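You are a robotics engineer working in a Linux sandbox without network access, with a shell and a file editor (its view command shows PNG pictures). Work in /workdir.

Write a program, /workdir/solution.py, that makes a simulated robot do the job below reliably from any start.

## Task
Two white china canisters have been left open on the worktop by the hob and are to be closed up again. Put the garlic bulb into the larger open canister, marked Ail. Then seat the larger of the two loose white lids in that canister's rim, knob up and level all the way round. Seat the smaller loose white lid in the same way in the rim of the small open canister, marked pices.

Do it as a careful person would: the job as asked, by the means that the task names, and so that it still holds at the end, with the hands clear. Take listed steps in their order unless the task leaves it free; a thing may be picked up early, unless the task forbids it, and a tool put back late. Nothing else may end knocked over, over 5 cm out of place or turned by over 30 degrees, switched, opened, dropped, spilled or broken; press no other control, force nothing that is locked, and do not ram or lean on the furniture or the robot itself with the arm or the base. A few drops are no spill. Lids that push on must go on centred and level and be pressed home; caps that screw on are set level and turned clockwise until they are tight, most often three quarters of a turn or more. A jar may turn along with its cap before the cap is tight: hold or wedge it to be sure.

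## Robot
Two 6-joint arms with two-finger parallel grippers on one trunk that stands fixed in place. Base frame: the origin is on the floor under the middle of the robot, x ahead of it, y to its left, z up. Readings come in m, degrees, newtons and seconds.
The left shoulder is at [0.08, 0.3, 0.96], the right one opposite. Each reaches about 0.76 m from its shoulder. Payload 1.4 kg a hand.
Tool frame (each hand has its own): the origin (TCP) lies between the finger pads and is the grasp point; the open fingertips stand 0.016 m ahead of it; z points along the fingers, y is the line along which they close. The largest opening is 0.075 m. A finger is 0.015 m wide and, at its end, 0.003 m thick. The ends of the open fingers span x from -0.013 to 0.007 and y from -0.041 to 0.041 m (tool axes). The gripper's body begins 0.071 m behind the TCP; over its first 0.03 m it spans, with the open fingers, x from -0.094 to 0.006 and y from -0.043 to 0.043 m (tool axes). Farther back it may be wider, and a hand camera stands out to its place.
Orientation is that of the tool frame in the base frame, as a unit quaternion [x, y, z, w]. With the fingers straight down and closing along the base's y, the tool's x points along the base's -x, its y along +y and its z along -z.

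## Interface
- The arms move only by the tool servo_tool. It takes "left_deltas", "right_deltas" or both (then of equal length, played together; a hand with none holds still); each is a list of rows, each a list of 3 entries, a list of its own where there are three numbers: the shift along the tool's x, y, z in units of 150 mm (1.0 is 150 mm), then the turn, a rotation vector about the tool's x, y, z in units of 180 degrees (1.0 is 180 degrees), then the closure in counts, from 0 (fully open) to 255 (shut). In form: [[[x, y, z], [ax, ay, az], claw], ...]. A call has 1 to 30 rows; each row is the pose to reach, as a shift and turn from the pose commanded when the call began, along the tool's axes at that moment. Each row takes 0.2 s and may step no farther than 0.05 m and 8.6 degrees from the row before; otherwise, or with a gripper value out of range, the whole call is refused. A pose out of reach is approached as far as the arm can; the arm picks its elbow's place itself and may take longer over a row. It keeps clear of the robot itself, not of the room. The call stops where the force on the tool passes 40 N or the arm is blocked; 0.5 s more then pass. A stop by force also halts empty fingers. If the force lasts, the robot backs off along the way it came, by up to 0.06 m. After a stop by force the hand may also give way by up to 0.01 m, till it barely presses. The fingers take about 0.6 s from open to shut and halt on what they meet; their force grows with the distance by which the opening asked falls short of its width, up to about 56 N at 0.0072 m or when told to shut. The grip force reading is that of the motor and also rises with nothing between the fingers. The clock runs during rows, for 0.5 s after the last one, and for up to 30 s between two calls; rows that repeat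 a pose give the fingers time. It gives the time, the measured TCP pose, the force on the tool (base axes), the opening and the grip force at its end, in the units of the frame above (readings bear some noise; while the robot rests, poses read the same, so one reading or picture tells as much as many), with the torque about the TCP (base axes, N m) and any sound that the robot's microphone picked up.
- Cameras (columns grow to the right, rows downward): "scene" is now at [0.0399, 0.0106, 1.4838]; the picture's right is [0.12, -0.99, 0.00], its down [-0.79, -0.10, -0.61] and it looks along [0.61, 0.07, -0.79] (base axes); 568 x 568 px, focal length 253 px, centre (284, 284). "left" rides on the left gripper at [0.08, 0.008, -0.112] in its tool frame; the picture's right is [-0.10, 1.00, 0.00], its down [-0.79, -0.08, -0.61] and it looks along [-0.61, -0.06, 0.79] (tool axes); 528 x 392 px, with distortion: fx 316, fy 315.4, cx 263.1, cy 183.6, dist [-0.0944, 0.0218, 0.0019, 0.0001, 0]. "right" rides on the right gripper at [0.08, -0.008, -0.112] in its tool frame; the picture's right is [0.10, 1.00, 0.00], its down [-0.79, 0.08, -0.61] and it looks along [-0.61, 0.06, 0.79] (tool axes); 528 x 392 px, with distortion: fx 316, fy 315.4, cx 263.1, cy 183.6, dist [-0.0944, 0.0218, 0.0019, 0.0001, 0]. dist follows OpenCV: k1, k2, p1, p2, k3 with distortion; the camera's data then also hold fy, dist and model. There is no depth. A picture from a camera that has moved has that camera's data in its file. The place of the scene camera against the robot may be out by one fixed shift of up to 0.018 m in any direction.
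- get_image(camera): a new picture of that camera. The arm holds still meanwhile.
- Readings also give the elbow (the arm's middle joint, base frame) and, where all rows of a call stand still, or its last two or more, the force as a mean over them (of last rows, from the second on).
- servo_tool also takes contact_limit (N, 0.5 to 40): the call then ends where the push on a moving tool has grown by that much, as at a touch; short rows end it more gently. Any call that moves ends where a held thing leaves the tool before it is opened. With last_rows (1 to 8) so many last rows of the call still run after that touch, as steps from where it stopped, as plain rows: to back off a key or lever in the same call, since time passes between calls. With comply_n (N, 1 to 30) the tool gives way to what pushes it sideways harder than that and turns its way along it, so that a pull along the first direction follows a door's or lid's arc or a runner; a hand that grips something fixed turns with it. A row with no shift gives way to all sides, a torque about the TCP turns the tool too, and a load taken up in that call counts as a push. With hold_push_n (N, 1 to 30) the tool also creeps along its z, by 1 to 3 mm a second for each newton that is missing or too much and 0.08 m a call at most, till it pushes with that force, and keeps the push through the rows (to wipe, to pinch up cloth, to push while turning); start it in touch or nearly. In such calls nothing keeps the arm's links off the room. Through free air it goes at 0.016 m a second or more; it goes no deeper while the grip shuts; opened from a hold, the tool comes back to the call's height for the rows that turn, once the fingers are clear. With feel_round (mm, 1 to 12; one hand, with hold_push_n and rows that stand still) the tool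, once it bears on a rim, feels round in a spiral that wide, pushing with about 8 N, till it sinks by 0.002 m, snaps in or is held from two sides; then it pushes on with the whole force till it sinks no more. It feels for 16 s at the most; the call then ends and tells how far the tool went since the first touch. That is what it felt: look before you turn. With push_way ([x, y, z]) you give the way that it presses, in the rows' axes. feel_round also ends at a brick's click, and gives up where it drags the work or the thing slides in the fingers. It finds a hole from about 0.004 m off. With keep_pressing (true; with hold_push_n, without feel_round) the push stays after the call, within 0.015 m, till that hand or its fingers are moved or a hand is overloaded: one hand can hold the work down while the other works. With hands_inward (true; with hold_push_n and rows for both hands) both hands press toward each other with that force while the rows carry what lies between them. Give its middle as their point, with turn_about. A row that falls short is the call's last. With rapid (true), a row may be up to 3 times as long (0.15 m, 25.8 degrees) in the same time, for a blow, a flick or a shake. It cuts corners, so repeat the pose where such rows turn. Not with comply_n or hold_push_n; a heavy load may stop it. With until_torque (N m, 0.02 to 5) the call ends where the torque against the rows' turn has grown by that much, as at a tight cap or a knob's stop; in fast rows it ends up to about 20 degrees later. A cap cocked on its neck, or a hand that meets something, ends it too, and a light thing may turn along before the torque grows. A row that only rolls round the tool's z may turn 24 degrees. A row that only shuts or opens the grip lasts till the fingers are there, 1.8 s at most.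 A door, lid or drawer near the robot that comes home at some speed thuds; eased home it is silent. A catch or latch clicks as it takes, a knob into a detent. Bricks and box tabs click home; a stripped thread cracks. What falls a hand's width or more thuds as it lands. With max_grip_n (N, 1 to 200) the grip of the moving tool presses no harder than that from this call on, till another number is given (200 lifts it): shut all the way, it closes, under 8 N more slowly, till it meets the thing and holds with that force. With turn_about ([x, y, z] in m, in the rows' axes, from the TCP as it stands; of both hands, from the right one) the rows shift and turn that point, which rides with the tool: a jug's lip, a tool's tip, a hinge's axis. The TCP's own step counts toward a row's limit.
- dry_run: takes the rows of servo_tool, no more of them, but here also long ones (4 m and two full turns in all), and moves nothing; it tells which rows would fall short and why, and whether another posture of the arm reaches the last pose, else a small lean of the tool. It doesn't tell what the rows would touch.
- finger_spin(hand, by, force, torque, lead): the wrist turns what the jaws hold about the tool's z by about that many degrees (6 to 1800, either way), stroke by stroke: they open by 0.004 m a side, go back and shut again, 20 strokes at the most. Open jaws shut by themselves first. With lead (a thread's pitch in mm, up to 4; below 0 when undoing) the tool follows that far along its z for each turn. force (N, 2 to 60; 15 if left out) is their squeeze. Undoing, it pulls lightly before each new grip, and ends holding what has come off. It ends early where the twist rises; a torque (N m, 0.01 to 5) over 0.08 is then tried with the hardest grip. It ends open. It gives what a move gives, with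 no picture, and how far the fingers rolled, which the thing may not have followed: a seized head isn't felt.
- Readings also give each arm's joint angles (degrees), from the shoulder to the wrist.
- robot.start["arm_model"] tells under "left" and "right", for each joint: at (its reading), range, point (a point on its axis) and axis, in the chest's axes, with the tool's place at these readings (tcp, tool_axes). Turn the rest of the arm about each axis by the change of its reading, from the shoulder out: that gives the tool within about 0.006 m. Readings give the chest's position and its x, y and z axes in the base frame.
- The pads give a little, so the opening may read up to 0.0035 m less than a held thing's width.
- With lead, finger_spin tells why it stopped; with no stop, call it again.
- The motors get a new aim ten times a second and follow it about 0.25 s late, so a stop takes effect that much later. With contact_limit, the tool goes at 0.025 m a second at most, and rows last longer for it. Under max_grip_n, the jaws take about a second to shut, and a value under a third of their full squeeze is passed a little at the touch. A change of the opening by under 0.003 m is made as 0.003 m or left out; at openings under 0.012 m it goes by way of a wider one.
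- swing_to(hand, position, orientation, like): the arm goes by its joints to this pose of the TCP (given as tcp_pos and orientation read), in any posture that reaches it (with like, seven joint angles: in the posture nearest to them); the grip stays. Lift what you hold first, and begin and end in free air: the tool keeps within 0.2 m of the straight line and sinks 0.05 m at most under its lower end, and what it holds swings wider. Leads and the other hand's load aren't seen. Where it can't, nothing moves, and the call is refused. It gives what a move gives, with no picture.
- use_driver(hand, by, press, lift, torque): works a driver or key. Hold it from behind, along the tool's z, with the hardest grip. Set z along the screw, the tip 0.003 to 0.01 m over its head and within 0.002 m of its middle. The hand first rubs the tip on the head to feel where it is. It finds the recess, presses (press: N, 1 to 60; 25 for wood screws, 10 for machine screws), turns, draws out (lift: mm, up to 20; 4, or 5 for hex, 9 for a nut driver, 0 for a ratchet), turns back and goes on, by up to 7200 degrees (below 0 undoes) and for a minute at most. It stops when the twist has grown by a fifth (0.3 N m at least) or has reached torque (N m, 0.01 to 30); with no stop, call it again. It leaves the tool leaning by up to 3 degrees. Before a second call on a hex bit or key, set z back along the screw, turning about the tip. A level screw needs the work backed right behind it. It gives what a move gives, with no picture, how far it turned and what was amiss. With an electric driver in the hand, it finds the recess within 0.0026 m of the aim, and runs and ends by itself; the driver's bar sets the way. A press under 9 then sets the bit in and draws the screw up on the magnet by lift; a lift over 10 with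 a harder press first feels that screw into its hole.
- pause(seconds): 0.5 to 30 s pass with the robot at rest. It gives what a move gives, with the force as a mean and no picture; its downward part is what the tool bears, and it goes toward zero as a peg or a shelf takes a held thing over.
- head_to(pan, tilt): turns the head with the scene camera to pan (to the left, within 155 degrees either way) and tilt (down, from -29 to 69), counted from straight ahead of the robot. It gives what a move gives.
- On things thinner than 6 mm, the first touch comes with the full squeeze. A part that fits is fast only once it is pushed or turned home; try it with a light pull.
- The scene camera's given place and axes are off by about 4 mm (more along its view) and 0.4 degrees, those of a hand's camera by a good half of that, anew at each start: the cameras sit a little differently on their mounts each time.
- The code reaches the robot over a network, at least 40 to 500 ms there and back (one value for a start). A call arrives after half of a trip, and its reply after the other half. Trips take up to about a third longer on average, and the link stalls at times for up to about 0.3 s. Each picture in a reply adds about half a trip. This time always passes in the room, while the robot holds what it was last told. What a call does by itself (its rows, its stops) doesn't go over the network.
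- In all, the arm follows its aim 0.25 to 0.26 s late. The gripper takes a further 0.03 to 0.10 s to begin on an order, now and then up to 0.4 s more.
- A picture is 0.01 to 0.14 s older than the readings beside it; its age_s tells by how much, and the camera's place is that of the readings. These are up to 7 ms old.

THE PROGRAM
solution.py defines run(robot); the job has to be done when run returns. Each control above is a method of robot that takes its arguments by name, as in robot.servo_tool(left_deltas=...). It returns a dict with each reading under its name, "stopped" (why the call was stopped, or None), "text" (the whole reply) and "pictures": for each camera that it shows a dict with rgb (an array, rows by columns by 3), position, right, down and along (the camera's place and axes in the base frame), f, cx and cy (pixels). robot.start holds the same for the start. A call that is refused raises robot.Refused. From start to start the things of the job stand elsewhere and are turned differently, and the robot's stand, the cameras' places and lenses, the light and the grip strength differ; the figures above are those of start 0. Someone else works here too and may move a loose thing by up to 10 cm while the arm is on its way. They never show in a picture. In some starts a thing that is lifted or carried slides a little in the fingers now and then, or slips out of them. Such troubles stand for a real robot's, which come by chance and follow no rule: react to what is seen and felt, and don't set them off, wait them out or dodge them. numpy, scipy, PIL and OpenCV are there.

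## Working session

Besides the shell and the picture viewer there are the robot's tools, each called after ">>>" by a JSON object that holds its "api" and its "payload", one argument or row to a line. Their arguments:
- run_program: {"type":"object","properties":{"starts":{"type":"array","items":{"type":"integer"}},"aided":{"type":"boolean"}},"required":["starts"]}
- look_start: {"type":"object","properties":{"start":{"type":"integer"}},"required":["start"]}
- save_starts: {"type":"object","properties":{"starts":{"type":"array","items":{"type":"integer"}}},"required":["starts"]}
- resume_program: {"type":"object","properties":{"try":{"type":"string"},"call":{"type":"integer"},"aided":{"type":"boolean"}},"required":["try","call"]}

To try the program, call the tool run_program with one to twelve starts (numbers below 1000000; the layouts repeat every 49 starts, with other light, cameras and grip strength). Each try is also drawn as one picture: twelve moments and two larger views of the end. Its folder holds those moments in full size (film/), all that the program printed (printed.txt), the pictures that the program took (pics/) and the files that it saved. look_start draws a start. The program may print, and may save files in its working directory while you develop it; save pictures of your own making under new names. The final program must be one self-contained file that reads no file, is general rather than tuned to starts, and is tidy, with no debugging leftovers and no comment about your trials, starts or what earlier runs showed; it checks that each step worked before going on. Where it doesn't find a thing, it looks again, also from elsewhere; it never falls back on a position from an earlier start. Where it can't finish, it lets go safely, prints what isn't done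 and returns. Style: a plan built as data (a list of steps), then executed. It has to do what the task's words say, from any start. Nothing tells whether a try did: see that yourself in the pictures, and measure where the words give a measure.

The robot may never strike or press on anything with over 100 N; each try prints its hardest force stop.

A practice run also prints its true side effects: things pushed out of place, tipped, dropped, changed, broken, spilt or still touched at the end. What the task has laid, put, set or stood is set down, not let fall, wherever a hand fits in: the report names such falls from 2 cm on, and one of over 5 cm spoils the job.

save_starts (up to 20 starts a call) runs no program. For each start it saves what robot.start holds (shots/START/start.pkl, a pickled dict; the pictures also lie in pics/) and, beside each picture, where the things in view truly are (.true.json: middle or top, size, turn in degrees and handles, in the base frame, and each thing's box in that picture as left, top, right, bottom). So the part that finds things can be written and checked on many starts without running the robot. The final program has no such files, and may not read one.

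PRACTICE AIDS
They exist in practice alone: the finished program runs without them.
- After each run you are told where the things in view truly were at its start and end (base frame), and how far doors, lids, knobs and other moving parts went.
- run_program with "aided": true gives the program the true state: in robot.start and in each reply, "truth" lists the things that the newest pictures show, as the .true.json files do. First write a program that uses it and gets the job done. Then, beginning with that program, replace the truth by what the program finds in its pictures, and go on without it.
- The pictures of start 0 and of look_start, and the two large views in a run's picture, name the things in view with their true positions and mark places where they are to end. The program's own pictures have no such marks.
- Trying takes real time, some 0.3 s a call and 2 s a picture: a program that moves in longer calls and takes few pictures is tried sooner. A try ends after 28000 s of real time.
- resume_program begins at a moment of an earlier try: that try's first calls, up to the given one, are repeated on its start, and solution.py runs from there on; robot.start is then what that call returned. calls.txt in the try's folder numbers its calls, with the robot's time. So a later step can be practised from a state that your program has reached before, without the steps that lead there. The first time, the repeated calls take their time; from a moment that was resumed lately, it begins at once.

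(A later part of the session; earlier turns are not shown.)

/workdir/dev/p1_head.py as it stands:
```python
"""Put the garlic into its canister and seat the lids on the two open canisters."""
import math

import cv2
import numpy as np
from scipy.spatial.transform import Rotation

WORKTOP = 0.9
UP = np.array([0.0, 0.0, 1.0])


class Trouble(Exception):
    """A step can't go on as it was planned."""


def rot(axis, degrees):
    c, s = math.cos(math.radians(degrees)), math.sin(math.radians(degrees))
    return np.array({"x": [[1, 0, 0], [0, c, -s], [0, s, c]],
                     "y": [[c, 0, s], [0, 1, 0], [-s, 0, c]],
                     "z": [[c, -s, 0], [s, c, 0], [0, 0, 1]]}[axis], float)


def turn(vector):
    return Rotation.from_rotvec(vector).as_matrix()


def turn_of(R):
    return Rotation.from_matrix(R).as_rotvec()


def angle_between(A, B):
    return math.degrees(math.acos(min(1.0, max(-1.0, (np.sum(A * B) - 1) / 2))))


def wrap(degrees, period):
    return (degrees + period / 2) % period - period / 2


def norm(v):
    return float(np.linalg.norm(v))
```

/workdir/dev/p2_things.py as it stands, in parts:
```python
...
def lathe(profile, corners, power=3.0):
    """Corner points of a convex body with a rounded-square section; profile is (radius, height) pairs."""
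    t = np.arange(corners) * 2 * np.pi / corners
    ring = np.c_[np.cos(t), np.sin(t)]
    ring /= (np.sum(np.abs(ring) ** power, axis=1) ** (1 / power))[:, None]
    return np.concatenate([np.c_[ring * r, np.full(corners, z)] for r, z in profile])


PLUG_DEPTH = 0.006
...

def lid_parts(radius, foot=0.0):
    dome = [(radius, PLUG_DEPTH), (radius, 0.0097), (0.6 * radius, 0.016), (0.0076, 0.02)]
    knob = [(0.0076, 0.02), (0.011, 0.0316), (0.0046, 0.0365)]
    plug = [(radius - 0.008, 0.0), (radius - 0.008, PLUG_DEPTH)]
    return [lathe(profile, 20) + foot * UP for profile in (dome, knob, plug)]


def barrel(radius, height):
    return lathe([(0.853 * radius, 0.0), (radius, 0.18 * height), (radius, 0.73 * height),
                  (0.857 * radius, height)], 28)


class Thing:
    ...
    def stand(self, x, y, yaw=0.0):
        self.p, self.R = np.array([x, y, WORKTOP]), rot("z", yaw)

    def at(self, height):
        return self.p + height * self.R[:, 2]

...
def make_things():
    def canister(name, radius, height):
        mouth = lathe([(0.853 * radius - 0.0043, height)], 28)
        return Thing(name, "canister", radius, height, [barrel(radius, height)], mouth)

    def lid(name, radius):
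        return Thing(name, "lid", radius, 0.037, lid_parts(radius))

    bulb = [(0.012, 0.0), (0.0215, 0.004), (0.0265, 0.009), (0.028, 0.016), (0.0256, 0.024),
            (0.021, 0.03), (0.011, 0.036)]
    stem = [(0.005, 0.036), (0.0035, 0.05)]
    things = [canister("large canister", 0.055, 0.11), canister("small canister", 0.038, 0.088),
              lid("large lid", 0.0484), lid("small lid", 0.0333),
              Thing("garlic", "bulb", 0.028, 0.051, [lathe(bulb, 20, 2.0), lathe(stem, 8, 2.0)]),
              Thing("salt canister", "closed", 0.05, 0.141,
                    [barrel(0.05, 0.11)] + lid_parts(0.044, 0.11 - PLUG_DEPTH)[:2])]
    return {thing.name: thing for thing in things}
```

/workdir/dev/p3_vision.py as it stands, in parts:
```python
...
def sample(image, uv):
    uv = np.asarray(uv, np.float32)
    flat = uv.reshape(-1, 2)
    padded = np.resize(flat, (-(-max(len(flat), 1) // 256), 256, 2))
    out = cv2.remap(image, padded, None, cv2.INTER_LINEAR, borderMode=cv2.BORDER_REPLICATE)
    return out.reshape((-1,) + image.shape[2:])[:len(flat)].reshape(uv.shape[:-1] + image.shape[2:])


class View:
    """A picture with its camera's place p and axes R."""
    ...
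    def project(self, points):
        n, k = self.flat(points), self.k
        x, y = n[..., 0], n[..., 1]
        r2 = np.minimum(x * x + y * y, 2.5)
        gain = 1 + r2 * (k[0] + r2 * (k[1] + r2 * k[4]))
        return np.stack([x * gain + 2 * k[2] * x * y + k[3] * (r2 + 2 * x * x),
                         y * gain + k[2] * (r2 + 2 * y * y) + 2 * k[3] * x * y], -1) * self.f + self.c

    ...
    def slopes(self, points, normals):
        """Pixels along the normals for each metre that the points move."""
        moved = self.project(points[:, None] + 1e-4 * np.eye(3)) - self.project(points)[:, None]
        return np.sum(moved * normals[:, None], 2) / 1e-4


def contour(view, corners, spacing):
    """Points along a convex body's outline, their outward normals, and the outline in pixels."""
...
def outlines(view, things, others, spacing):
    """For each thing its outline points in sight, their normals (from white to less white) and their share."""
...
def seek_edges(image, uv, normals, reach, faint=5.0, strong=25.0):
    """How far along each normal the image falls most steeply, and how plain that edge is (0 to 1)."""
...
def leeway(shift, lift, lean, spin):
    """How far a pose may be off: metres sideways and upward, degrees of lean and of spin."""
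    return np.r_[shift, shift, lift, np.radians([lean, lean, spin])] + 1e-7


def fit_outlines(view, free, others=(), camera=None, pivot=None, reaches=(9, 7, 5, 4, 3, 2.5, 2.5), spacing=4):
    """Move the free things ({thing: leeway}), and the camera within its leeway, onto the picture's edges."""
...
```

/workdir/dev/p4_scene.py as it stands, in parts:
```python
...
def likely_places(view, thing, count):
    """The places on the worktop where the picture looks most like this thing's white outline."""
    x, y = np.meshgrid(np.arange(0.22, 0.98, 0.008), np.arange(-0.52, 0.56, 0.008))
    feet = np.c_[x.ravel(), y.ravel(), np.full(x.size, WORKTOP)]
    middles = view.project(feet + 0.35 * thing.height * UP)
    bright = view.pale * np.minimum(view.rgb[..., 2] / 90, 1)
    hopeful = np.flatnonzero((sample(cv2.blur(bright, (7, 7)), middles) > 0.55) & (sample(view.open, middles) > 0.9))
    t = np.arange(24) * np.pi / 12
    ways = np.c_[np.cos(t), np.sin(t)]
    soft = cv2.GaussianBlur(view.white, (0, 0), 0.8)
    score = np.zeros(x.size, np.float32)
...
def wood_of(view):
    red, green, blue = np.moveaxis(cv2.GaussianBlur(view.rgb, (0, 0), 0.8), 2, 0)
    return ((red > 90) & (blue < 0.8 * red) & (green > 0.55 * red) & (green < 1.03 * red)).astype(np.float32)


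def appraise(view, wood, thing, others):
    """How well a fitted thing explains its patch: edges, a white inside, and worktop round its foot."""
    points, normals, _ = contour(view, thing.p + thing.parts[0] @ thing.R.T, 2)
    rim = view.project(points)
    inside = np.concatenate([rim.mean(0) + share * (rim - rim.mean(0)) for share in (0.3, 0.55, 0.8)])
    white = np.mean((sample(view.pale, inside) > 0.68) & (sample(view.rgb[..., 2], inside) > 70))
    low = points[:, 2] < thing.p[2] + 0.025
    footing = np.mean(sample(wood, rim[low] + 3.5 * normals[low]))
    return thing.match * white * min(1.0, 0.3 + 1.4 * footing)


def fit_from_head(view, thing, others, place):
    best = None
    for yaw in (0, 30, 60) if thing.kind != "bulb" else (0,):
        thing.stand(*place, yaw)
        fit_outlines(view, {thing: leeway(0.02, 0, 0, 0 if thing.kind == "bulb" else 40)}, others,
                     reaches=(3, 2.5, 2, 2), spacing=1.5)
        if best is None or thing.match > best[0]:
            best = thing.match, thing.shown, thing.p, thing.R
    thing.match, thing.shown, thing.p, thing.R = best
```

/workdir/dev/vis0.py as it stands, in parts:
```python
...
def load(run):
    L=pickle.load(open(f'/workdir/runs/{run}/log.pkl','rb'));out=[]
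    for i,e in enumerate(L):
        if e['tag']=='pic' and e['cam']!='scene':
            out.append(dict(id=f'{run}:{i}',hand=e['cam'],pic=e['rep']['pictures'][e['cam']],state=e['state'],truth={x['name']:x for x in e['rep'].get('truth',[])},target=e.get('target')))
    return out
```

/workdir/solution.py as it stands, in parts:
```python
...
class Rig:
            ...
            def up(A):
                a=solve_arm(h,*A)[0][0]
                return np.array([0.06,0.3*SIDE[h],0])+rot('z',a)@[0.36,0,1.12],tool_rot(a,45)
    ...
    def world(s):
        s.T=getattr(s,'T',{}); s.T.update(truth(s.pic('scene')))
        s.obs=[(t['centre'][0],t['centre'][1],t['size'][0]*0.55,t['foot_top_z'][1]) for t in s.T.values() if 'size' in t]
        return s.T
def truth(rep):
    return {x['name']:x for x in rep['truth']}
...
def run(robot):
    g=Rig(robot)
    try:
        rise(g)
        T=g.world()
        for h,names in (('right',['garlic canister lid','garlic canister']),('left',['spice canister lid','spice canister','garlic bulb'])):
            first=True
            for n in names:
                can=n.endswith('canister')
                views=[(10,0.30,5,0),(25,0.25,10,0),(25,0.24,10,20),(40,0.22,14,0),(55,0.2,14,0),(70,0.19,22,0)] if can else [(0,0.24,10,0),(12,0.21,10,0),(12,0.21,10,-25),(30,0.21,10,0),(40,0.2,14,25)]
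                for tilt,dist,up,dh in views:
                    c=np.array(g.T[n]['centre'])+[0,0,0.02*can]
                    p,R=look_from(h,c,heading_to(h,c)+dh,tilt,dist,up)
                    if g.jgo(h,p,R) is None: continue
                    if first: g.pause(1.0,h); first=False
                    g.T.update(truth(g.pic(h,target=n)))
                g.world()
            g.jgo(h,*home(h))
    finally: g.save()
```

View /tmp/a.png

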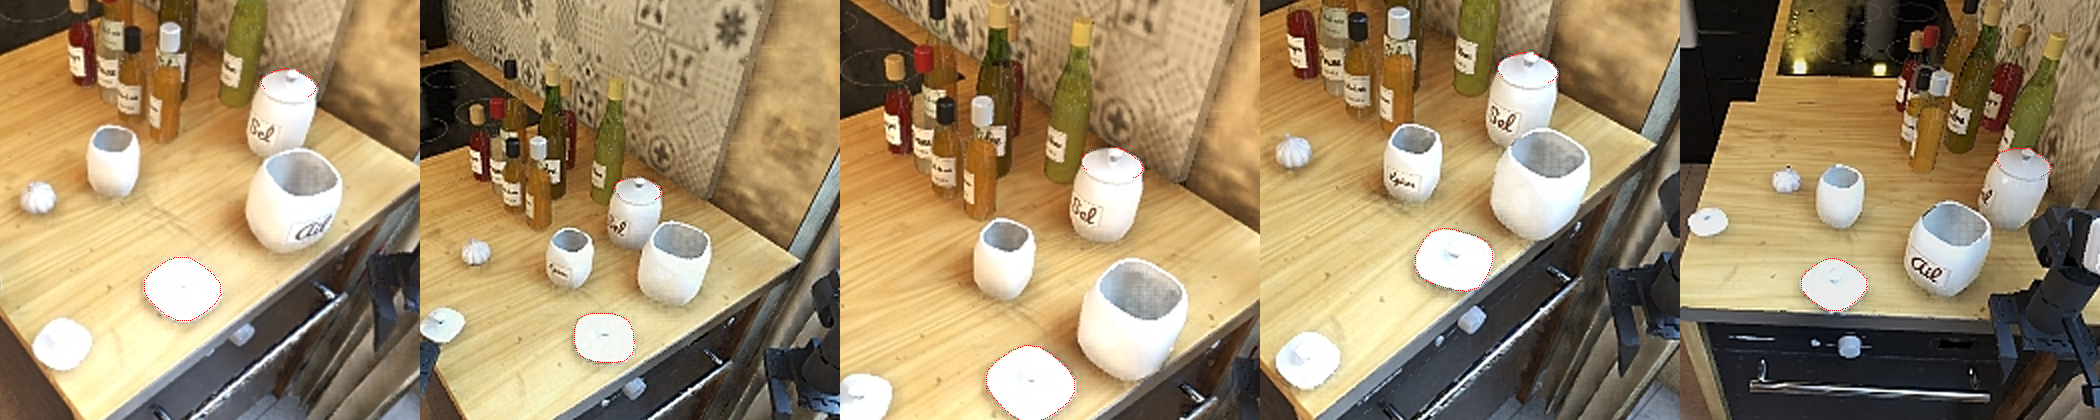

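```bash
cd /workdir/dev; python3 - <<'E'
s=open('p2_things.py').read()
s=s.replace('def lid_parts(radius, foot=0.0):','def lid_parts(radius, foot=0.0, power=3.0):').replace('[lathe(profile, 20) + foot','[lathe(profile, 20, power) + foot')
s=s.replace('def barrel(radius, height):','def barrel(radius, height, power=3.0):').replace('(0.857 * radius, height)], 28)','(0.857 * radius, height)], 28, power)')
s=s.replace('[barrel(0.05, 0.11)] + lid_parts(0.044, 0.11 - PLUG_DEPTH)[:2]','[barrel(0.05, 0.11, 2.0)] + lid_parts(0.044, 0.11 - PLUG_DEPTH, 2.0)[:2]')
open('p2_things.py','w').write(s)
s=open('p4_scene.py').read()
s=s[:s.index('def fit_from_head')]+'''def fit_from_head(view, thing, others, place):
    """Fit a thing near a place, from several turns; gives the pose that matches best."""
    round_one = thing.kind in ("bulb", "closed")
    best = None
    for yaw in (0,) if round_one else (0, 30, 60):
        thing.stand(*place, yaw)
        fit_outlines(view, {thing: leeway(0.02, 0, 0, 0 if round_one else 40)}, others,
                     reaches=(3, 2.5, 2, 2), spacing=1.5)
        if best is None or thing.match > best[0]:
            best = thing.match, thing.shown, thing.p, thing.R
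    thing.match, thing.shown, thing.p, thing.R = best


def find_standing(view, wanted, known):
    """Find the wanted things on the worktop, each apart from those that are known; gives those found."""
    wood, found = wood_of(view), []
    rank = {"canister": 0, "closed": 1, "lid": 2, "bulb": 3}
    for thing in sorted(wanted, key=lambda t: (rank[t.kind], -t.radius)):
        others, before, best = known + found, (thing.p, thing.R), (0.5, None, None)
        for place in likely_places(view, thing, 8):
            if thing.kind != "closed" and min(norm(place - (0.08, 0.3 * side)) for side in (-1, 1)) > 0.85:
                continue
            if any(norm(place - other.p[:2]) < 0.6 * (thing.radius + other.radius) for other in others):
                continue
            fit_from_head(view, thing, others, place)
            merit = appraise(view, wood, thing) * min(1.0, thing.shown / 0.55)
            if merit > best[0]:
                best = merit, thing.p, thing.R
        thing.merit = best[0]
        thing.p, thing.R = before if best[1] is None else best[1:]
        if best[1] is not None:
            found.append(thing)
    return found


'''
s=s.replace('def appraise(view, wood, thing, others):','def appraise(view, wood, thing):')
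s=s.replace('    points, normals, _ = contour(view, thing.p + thing.parts[0] @ thing.R.T, 2)\n','    points, normals, _ = contour(view, thing.p + thing.parts[0] @ thing.R.T, 2)\n')
s=s.replace('np.arange(0.22, 0.98, 0.008)','np.arange(0.22, 1.02, 0.008)')
open('p4_scene.py','w').write(s)
E
cat > p5_arm.py <<'E'
# ---------------------------------------------------------------- the arm's reach

SIDE = {"left": 1.0, "right": -1.0}
UPPER_ARM, FOREARM, FOREARM_BEND = 0.264, math.hypot(0.06, 0.245), math.atan2(0.06, 0.245)
WRIST_LINK = 0.074
WRIST = np.array([-0.044, 0.0, -0.1663])


def arm_foot(side):
    return np.array([0.06, 0.3 * SIDE[side], 0.96])


def bearing(side, point):
    way = np.asarray(point)[:2] - arm_foot(side)[:2]
    return math.degrees(math.atan2(way[1], way[0]))


def aim(heading, tilt, roll=0.0):
    """Tool axes with the fingers tilted from straight down toward the heading."""
    return rot("z", heading) @ rot("y", 180.0 - tilt) @ rot("z", roll)


def solve_arm(side, p, R):
    """For a tool pose: the joint angles, the places of elbow and wrist joint, and the reach to spare."""
    wrist = p + R @ WRIST
    swing = math.radians(bearing(side, wrist))
    out = np.array([math.cos(swing), math.sin(swing), 0.0])
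    across = np.array([-out[1], out[0], 0.0])
    sideways = float(R[:, 2] @ across)
    link = R[:, 2] - sideways * across
    link /= norm(link) + 1e-12
    shoulder, joint = arm_foot(side) + 0.02 * out, wrist - WRIST_LINK * link
    r, z = (joint - shoulder) @ out, joint[2] - shoulder[2]
    bend = math.acos(max(-1.0, min(1.0, (r * r + z * z - UPPER_ARM ** 2 - FOREARM ** 2) / (2 * UPPER_ARM * FOREARM))))
    lift = math.atan2(r, z) - math.atan2(FOREARM * math.sin(bend), UPPER_ARM + FOREARM * math.cos(bend))
    pitch = math.atan2(link @ out, link[2]) % (2 * math.pi)
    under = math.cos(pitch) * out - math.sin(pitch) * UP
    roll = math.atan2(-R[:, 1] @ under, R[:, 0] @ under)
    q = np.degrees([swing, lift, bend + FOREARM_BEND, pitch - lift - bend - FOREARM_BEND,
                    math.asin(max(-1.0, min(1.0, sideways))), roll])
    elbow = shoulder + UPPER_ARM * (math.sin(lift) * out + math.cos(lift) * UP)
    return q, (elbow, joint), UPPER_ARM + FOREARM - math.hypot(r, z)


def arm_pose(side, q):
    """The tool pose at joint angles as solve_arm gives them."""
    out = rot("z", q[0])[:, 0]
    lift, fore, pitch = np.radians(np.cumsum(q[1:4]))
    wrist = arm_foot(side) + 0.02 * out
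    for length, angle in ((UPPER_ARM, lift), (FOREARM, fore - FOREARM_BEND), (WRIST_LINK, pitch)):
        wrist = wrist + length * (math.sin(angle) * out + math.cos(angle) * UP)
    R = rot("z", q[0]) @ rot("y", math.degrees(pitch)) @ rot("x", -q[4]) @ rot("z", q[5])
    return wrist - R @ WRIST, R


E
cat > p6_hand.py <<'E'
# ---------------------------------------------------------------- a hand

FULL_OPENING = 0.075
FINGER_EDGE = np.array([(-0.044, 0.0, -0.0391), (-0.0303, 0.0, -0.0191), (-0.0159, 0.0, 0.0029),
                        (-0.0039, 0.0, 0.0156), (0.0021, 0.0022, 0.0226), (0.0051, 0.0036, 0.0181),
                        (0.0051, 0.0067, -0.0021), (0.0051, 0.0134, -0.0221), (0.0051, 0.0222, -0.0421),
                        (0.0051, 0.026, -0.058), (-0.03, 0.0, -0.07)])


class Hand:
    """One arm. Poses are where the tool truly is, as far as the pictures have shown it."""

    def __init__(self, robot, side):
        self.robot, self.side = robot, side
        self.shift, self.twist, self.sighted = np.zeros(3), np.eye(3), False
        self.closure, self.load, self.load_pose = 0, None, None
        self.note(robot.start)
        self.order = p, R = self.read
        camera = View(robot.start["pictures"][side])
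        self.mount = R.T @ (camera.p - p), R.T @ camera.R
        self.mount_error, self.mount_weight = np.zeros(3), np.eye(3) / 0.004 ** 2

    def note(self, reply):
        self.read = (np.array(reply[self.side + "_tcp_pos"], float),
                     Rotation.from_quat(reply[self.side + "_orientation"]).as_matrix())
        self.opening = reply[self.side + "_opening"]
        self.force = np.array(reply[self.side + "_force"], float)

    def true(self, p, R):
        return p + R @ WRIST + self.shift - R @ self.twist @ WRIST, R @ self.twist

    def as_read(self, p, R):
        return p + R @ WRIST - self.shift - R @ self.twist.T @ WRIST, R @ self.twist.T

    @property
    def pose(self):
        return self.true(*self.read)

    def send(self, orders, **options):
        """Play poses (as the arm reads them), one a row; gives the reason for a stop, or None."""
        for first in range(0, len(orders), 30):
            (p, R), part = self.order, orders[first:first + 30]
            rows = [[(R.T @ (q - p) / 0.15).tolist(), (turn_of(R.T @ S) / math.pi).tolist(), self.closure]
                    for q, S in part]
            reply = self.robot.servo_tool(**{self.side + "_deltas": rows}, **options)
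            self.note(reply)
            self.order = part[-1]
            stopped = reply["stopped"] or ("out of reach" if "out of reach" in reply["text"] else None)
            if stopped:
                self.order = self.read
                return stopped
        return None

    def line_to(self, p, R, step=0.025):
        q, S = self.order
        way = turn_of(S.T @ R)
        count = max(1, math.ceil(max(norm(p - q) / step, math.degrees(norm(way)) / 6)))
        return [(q + (p - q) * k / count, S @ turn(way * k / count)) for k in range(1, count + 1)]

    def nudge(self, p, R, step=0.02, **options):
        """Move straight by what is missing to a pose, keeping what the joints' friction has taken up."""
        goal_p, goal_R = self.as_read(p, R)
        orders = self.line_to(self.order[0] + goal_p - self.read[0], goal_R @ self.read[1].T @ self.order[1], step)
        return self.send(orders + orders[-1:], **options)

    def set_opening(self, opening, rows=3, **options):
        self.closure = int(round(255 * (1 - opening / FULL_OPENING)))
        return self.send([self.order] * rows, **options)

    def fingers(self):
        return [(FINGER_EDGE + (0, self.opening / 2, 0)) * (1, way, 1) for way in (-1, 1)]

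    def find_mount(self, view):
        """Learn where the camera sits on the hand from the outline of the fingers."""
        dark = -cv2.GaussianBlur(np.log(view.rgb.mean(2) + 25), (0, 0), 0.8)
        steps = np.arange(0.1, 8, 0.2)
        k, share = steps.astype(int), (steps % 1)[:, None]
        error, view.R = self.mount_error, self.mount[1]
        for reach in (14, 10, 6, 4, 3):
            view.p = self.mount[0] + error
            points, normals = [], []
            for way, edge in zip((-1, 1), self.fingers()):
                run = view.project(edge[k + 1]) - view.project(edge[k])
                points.append(edge[k] * (1 - share) + edge[k + 1] * share)
                normals.append(way * np.c_[run[:, 1], -run[:, 0]] / np.linalg.norm(run, axis=1)[:, None])
            points, normals = np.concatenate(points), np.concatenate(normals)
            offset, plain = seek_edges(dark, view.project(points), normals, reach, 0.05, 0.3)
            rows, weight = -view.slopes(points, normals), plain / (1 + (offset / (0.4 * reach)) ** 2) / 4
            known = rows.T @ (rows * weight[:, None])
            error = error + np.linalg.solve(known + self.mount_weight, rows.T @ (weight * offset)
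                                            - self.mount_weight @ (error - self.mount_error))
        if np.mean((plain > 0.3) & (np.abs(offset) < 1.2)) > 0.6:
            self.mount_error, self.mount_weight = error, self.mount_weight + known

    def picture(self):
        """A picture from this hand, its camera placed truly, with the gripper masked out."""
        view = View(self.robot.get_image(camera=self.side)["pictures"][self.side])
        R = view.R @ self.mount[1].T
        self.read = view.p - R @ self.mount[0], R
        if self.load is None and self.opening > 0.07:
            self.find_mount(view)
        view.p, view.R = self.mount[0] + self.mount_error, self.mount[1]
        mask = np.zeros(view.open.shape, np.uint8)
        for edge in self.fingers():
            cv2.fillPoly(mask, [np.round(view.project(edge)).astype(np.int32)], 1)
        mask[int(view.project(np.array([0.008, 0.0, -0.056]))[1]):] = 1
        view.open *= 1 - cv2.dilate(mask, cv2.getStructuringElement(cv2.MORPH_ELLIPSE, (11, 11)))
        p, R = self.pose
        view.p, view.R = p + R @ view.p, R @ view.R
        return view

    def learn(self, view):
        """Take over a camera pose that was fitted to a picture."""
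        R = view.R @ self.mount[1].T
        p = view.p - R @ (self.mount[0] + self.mount_error)
        self.twist = self.read[1].T @ R
        self.shift = p + R @ WRIST - self.read[0] - self.read[1] @ WRIST
        self.sighted = True

    def carry_along(self):
        if self.load is not None:
            p, R = self.pose
            self.load.p, self.load.R = p + R @ self.load_pose[0], R @ self.load_pose[1]

    def take(self, thing):
        p, R = self.pose
        self.load, self.load_pose = thing, (R.T @ (thing.p - p), R.T @ thing.R)


def line_up(view, things, others, pivot, wide):
    """Turn and shift the camera, by search, to where the things' outlines fall best on the picture's edges."""
    soft = cv2.GaussianBlur(view.white, (0, 0), 1.5)
    span = 54 if wide else 24
    shifts = np.stack(np.meshgrid(*[np.arange(-span, span + 1, 3)] * 2), -1).reshape(-1, 2)
    start, shown, best = (view.p, view.R), view.open, (-1.0, view.p, view.R)
    moves = (-0.02, -0.01, 0.0, 0.01, 0.02) if wide else (-0.007, 0.0, 0.007)
    ahead = np.cross(start[1][:, 0], UP) / norm(np.cross(start[1][:, 0], UP))
    across = np.cross(UP, ahead)
    for move in ([a * ahead + b * UP + c * across for a in moves for b in moves for c in (moves[::2] if wide else (0,))]):
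        view.p, view.R, view.open = start[0] + move, start[1], np.ones_like(shown)
        seen = list(outlines(view, things, others, 9).values())
        if not seen:
            continue
        uv = view.project(np.concatenate([s[0] for s in seen]))[None] + shifts[:, None]
        normals = np.concatenate([s[1] for s in seen])
        fall = np.clip((sample(soft, uv - 2 * normals) - sample(soft, uv + 2 * normals)) / 30, 0, 1)
        sight = sample(shown, uv)
        merit = np.sum(fall * sight, 1) / (np.sum(sight, 1) + 15)
        merit *= np.exp(-0.05 * (np.sum(shifts ** 2, 1) / span ** 2 + (norm(move) / moves[-1]) ** 2 / 2))
        k = merit.argmax()
        if merit[k] > best[0]:
            best = merit[k], view.p, start[1] @ turn(np.array([shifts[k, 1], -shifts[k, 0], 0]) / view.f[0])
    view.p, view.R, view.open = best[1], best[2], shown


E
cat > dbg.py <<'E'
import pickle
NAMES={'large canister':'garlic canister','small canister':'spice canister','large lid':'garlic canister lid','small lid':'spice canister lid','garlic':'garlic bulb','salt canister':'salt canister'}
np.set_printoptions(precision=1,suppress=True,linewidth=170)
class Spy:
    """records all calls"""
    def __init__(s,robot):
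        s._r=robot;s.start=robot.start;s.Refused=robot.Refused;s.log=[('start',{},robot.start)];s.truth={};s.out=open('dbg.txt','w');s.n=0;s.t=0;s.see(robot.start)
    def see(s,rep):
        for x in rep.get('truth',[]): s.truth[x['name']]=x
        s.t=rep.get('time',s.t)
    def __getattr__(s,name):
        def call(**k):
            rep=getattr(s._r,name)(**k);s.log.append((name,k,rep));s.see(rep);return rep
        return call
    def say(s,*a):
        print('[%d %.0fs]'%(len(s.log)-1,s.t),*a,file=s.out,flush=True)
    def tr(s,name):
        x=s.truth[NAMES[name]];return '%s yaw %d tilt %d z %s'%(x['centre'],x['yaw'],x['tilt'],x['foot_top_z'])
    def draw(s,view,things,tag):
        im=np.ascontiguousarray(view.rgb.astype(np.uint8));im[view.open<0.5]//=2
        im=cv2.resize(im,None,fx=2,fy=2,interpolation=cv2.INTER_CUBIC)
        for t,(P,N,_) in outlines(view,[t for t in things if t.p is not None],[],3).items():
            for u in view.project(P): cv2.circle(im,(int(u[0]*2+1),int(u[1]*2+1)),1,(255,0,0),-1)
        if view.rgb.shape[0]<500: im=im[::-1,::-1]
        cv2.imwrite('d%03d_%s.jpg'%(len(s.log)-1,tag.replace(' ','_')),im[...,::-1],[cv2.IMWRITE_JPEG_QUALITY,85])
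    def save(s):
        pickle.dump(s.log,open('log.pkl','wb'));s.out.close()
E
cat > xl.py <<'E'
def jpath(side,A,B,step=0.03):
    q0=solve_arm(side,*A)[0];q1=solve_arm(side,*B)[0]
    for n in range(1,80):
        P=[arm_pose(side,q0+(q1-q0)*(0.5-0.5*math.cos(math.pi*i/n))) for i in range(n+1)]
        if all(norm(a[0]-b[0])<step*1.4 and angle_between(a[1],b[1])<7.5 for a,b in zip(P,P[1:])): break
    return P[1:]
def jgo(h,*poses):
    A=h.order;P=[]
    for B in poses:
        B=h.as_read(*B);q,_,sp=solve_arm(h.side,*B)
        if sp<0.001 or q[3]>86: G.say('UNREACHABLE',q,sp)
        P+=jpath(h.side,A,B);A=B
    r=h.send(P+P[-1:]);h.carry_along()
    G.say('jgo',h.side,r,'err',(h.read[0]-h.order[0])*1000,'%.1f deg'%angle_between(h.read[1],h.order[1]),'spare %.3f'%sp)
def home(side): 
    p=np.array([0.33,0.36*SIDE[side],1.10]);return p,aim(bearing(side,p),35)
def setup(robot):
    global G
    G=robot=Spy(robot);H={s:Hand(robot,s) for s in SIDE};T=make_things()
    for h in H.values():
        p,R=h.order;P=h.line_to(np.array([p[0]-0.03,p[1],0.99]),aim(0,5));P+=jpath(h.side,P[-1],home(h.side));h.send(P)
    survey(T);return robot,H,T
def survey(T):
    v=View(G.get_image(camera='scene')['pictures']['scene']);f=find_standing(v,list(T.values()),[])
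    G.say('survey',[(t.name,round(t.merit,2)) for t in f])
def look(h,T,target,tag='',lean=0):
    v=h.picture();h.carry_along()
    if h.load is not None:
        fit_outlines(v,{h.load:leeway(0.005,0.005,8,10) if h.load.kind=='lid' else leeway(0.005,0.005,0,0)},[],reaches=(14,10,7,5,4,3,2.5,2.5));h.take(h.load)
    st=[t for t in T.values() if t.p is not None and t is not h.load];oth=[h.load] if h.load else []
    p,R=h.pose;pivot=p+R@WRIST
    if h.load is None: line_up(v,st,oth,pivot,not h.sighted)
    fit_outlines(v,{t:leeway(0.003,0.003*(lean>0 and t is target),lean*(t is target),4 if t.kind in('lid','canister') else 0) for t in st},oth,leeway(0.01,0.01,3,3) if not h.sighted else leeway(0.004,0.004,1,1),pivot)
    h.learn(v);h.carry_along();v.p,v.R=h.pose[0]+h.pose[1]@(h.mount[0]+h.mount_error),h.pose[1]@h.mount[1]
    G.say('look',tag,target.name,'match %.2f shown %.2f'%(target.match,target.shown),'shift',h.shift*1000,'twist',np.degrees(turn_of(h.twist)),'mount',h.mount_error*1000,'' if h.load is None else 'load %.2f %.2f knob %s lean %.1f'%(h.load.match,h.load.shown,1000*(h.load_pose[0]+h.load_pose[1]@[0,0,0.031]),h.load.lean))
    G.draw(v,list(T.values()),tag)
def settle(h,p,R,tol=0.0012,n=3):
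    for i in range(n):
        if norm(h.pose[0]-p)<tol and angle_between(h.pose[1],R)<1.5: break
        r=h.nudge(p,R);G.say('  nudge',r,'left',(h.pose[0]-p)*1000,'order-read',(h.order[0]-h.read[0])*1000,'F',h.force)
    h.carry_along()
def grasp_lid(h,T,lid,tilt,heading=None,force=20,first=True):
    hd=bearing(h.side,lid.p) if heading is None else heading
    R=aim(hd+wrap(lid.yaw-hd,90),tilt)
    if first:
        jgo(h,(lid.at(0.031)-0.06*R[:,2]+0.05*UP,aim(hd+wrap(lid.yaw-hd,90),30)));look(h,T,lid,'far')
        if lid.match<0.5:
            survey(T);jgo(h,(lid.at(0.031)-0.06*R[:,2]+0.05*UP,aim(hd+wrap(lid.yaw-hd,90),30)));look(h,T,lid,'far')
        R=aim(hd+wrap(lid.yaw-hd,90),tilt)
    settle(h,lid.at(0.033)-0.03*R[:,2],R,n=1);look(h,T,lid,'near')
    h.closure=100
    settle(h,lid.at(0.031)-0.002*R[:,2],R);look(h,T,lid,'at')
    G.say('knob in tool',h.pose[1].T@(lid.at(0.031)-h.pose[0])*1000)
    h.set_opening(0,rows=5,max_grip_n=force);G.say('opening',h.opening,G.log[-1][2][h.side+'_grip_force']);h.take(lid)
    h.nudge(h.pose[0]+0.03*UP,h.pose[1]);look(h,T,lid,'lifted');G.say('truth',G.tr(lid.name),'est',lid.at(0.0185)*1000,lid.yaw)
def tool_for(h,p,R):
    Rt=R@h.load_pose[1].T;return p-Rt@h.load_pose[0],Rt
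E
cat > e4.py <<'E'
def run(robot):
    try:
        robot,H,T=setup(robot);h=H['right'];lid=T['large lid'];can=T['large canister']
        grasp_lid(h,T,lid,45)
        def over(z,off=(0,0),dyaw=0):
            hd=bearing('right',can.p);cur=math.degrees(math.atan2(h.pose[1][1,2],h.pose[1][0,2]))
            y=lid.yaw+hd-cur;y+=wrap(can.yaw+dyaw-y,90)
            return tool_for(h,can.at(can.height-PLUG_DEPTH+z)+rot('z',hd)@[off[0],off[1],0],rot('z',y))
        p,R=h.pose;jgo(h,(p+0.12*UP-0.03*R[:,2],R),over(0.05));look(h,T,can,'high')
        for off,dyaw in (((0,0),0),((0,0),40),((0,0.003),0),((0,0.006),0),((-0.004,0),0)):
            G.say('=== ',off,dyaw,'can',G.tr(can.name))
            settle(h,*over(0.016,off,dyaw));look(h,T,can,'low')
            settle(h,*over(0.014,off,dyaw));look(h,T,can,'low2')
            G.say('est off',(lid.p-can.at(can.height-PLUG_DEPTH))*1000,'truth',G.tr(lid.name))
            p,R=over(-0.008,off,dyaw);r=h.nudge(p,R,step=0.003,contact_limit=6);G.say('down',r,h.force,'pos',(h.pose[0]-over(0)[0])*1000)
            look(h,T,can,'down');G.say('est off',(lid.p-can.at(can.height-PLUG_DEPTH))*1000,'truth',G.tr(lid.name))
            h.set_opening(0.045);h.load=None;G.get_image(camera='right');G.say('released',G.tr(lid.name))
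            h.set_opening(0,rows=5,max_grip_n=20);h.take(lid);h.nudge(h.pose[0]+0.03*UP,h.pose[1]);look(h,T,can,'again')
    finally: G.save()
E
cat > mk.sh <<'E'
#!/bin/bash
cd /workdir/dev; cat p1_head.py p2_things.py p3_vision.py p4_scene.py p5_arm.py p6_hand.py dbg.py "$@" > ../solution.py; python3 -m py_compile ../solution.py
E
chmod +x mk.sh; ./mk.sh xl.py e4.py
cat > /tmp/t_scene.py <<'E'
import sys,json,pickle,time,glob
exec(''.join(open(f'/workdir/dev/{f}').read() for f in ('p1_head.py','p2_things.py','p3_vision.py','p4_scene.py','p5_arm.py','dbg.py')))
p=np.array([0.45,0.1,1.0]);R=aim(10,40,20);q=solve_arm('left',p,R)[0];print(q,abs(arm_pose('left',q)[0]-p).max(),abs(arm_pose('left',q)[1]-R).max())
M={};E=[]
for f in sorted(glob.glob('/workdir/shots/*/start.pkl')):
    s=f.split('/')[-2]
    d=pickle.load(open(f,'rb'));v=View(d['pictures']['scene'])
    T={x['name']:x for x in json.load(open(f'/workdir/shots/{s}/pics/000_scene.true.json'))['things']}
    th=make_things();F=find_standing(v,list(th.values()),[])
    e={t.name:t.p[:2]-T[NAMES[t.name]]['centre'][:2] for t in F if NAMES[t.name] in T};m=np.median(list(e.values()),0)
    for t in th.values():
        M.setdefault(t.name,[]).append(t.merit)
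        if t not in F: print(s,'missing',t.name)
        elif t.name in e and norm(e[t.name]-m)>0.008: print(s,t.name,(e[t.name]-m)*1000,round(t.merit,2))
for k in M: print(k,np.round(np.sort(M[k])[:6]*100))
E
python3 /tmp/t_scene.py
```

```text
[-35.6  18.1  84.1  47.4  27.3 -18. ] 7.194245199571014e-14 3.3306690738754696e-16
0 salt canister [ 9.6 -2.3] 0.86
22 garlic [2.  7.8] 0.91
38 salt canister [8.1 0.3] 0.83
large canister [68. 72. 75. 75. 75. 76.]
small canister [72. 72. 72. 73. 74. 74.]
large lid [90. 91. 93. 93. 94. 94.]
small lid [90. 91. 91. 94. 94. 95.]
garlic [68. 75. 77. 79. 79. 80.]
salt canister [62. 62. 66. 67. 68. 71.]
```

>>> {"api": "run_program", "payload": {
  "starts": [2],
  "aided": true
}}

```text
start 2: the program ran to its end; ended at 114 s after 84 calls; force stops 0; side effects: none; picture: runs/008_start2/film.png
truly, at the start (base frame, m): garlic bulb middle [0.63, 0.288, 0.926], turned 53.0 degrees; garlic canister middle [0.523, -0.097, 0.955], turned 78.0 degrees; garlic canister lid middle [0.434, 0.024, 0.918], turned 56.0 degrees; spice canister lid middle [0.352, 0.124, 0.918], turned 113.0 degrees; spice canister middle [0.52, 0.136, 0.944], turned 179.0 degrees; dishwasher program dial middle [0.459, -0.102, 0.777], turned to 0.0 degrees (shut 0.0, open 240.0); dishwasher power button middle [0.423, -0.053, 0.771], slid to -0.0 (shut 0.0, open 0.002); salt canister middle [0.747, -0.069, 0.955], turned -135.0 degrees; salt canister lid middle [0.747, -0.069, 1.022], turned -135.0 degrees
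truly, at the end (base frame, m): garlic bulb middle [0.63, 0.288, 0.926], turned 53.0 degrees; garlic canister middle [0.523, -0.097, 0.955], turned 78.0 degrees; garlic canister lid middle [0.432, 0.02, 0.918], turned 56.0 degrees; spice canister lid middle [0.352, 0.124, 0.918], turned 113.0 degrees; spice canister middle [0.52, 0.136, 0.944], turned 179.0 degrees; salt canister lid middle [0.747, -0.069, 1.022], turned -135.0 degrees; salt canister middle [0.747, -0.069, 0.955], turned -135.0 degrees; dishwasher program dial middle [0.459, -0.102, 0.777], turned to 0.0 degrees (shut 0.0, open 240.0); bottle of apple juice middle [0.745, 0.124, 1.0], turned -164.0 degrees; bottle of white wine middle [0.87, -0.002, 1.035], turned -154.0 degrees; bottle of walnut oil middle [0.79, 0.186, 0.985], turned -110.0 degrees; bottle of cider middle [0.865, 0.119, 1.045], turned -109.0 degrees
truly, parts that move: dishwasher program dial turns from 0 (shut) to 240 (open) degrees: 0 at the start, 0 to 0 on the way, 0 at the end; dishwasher power button slides from 0 (shut) to 2 (open) mm: -0 at the start, -0 to -0 on the way, -0 at the end
```

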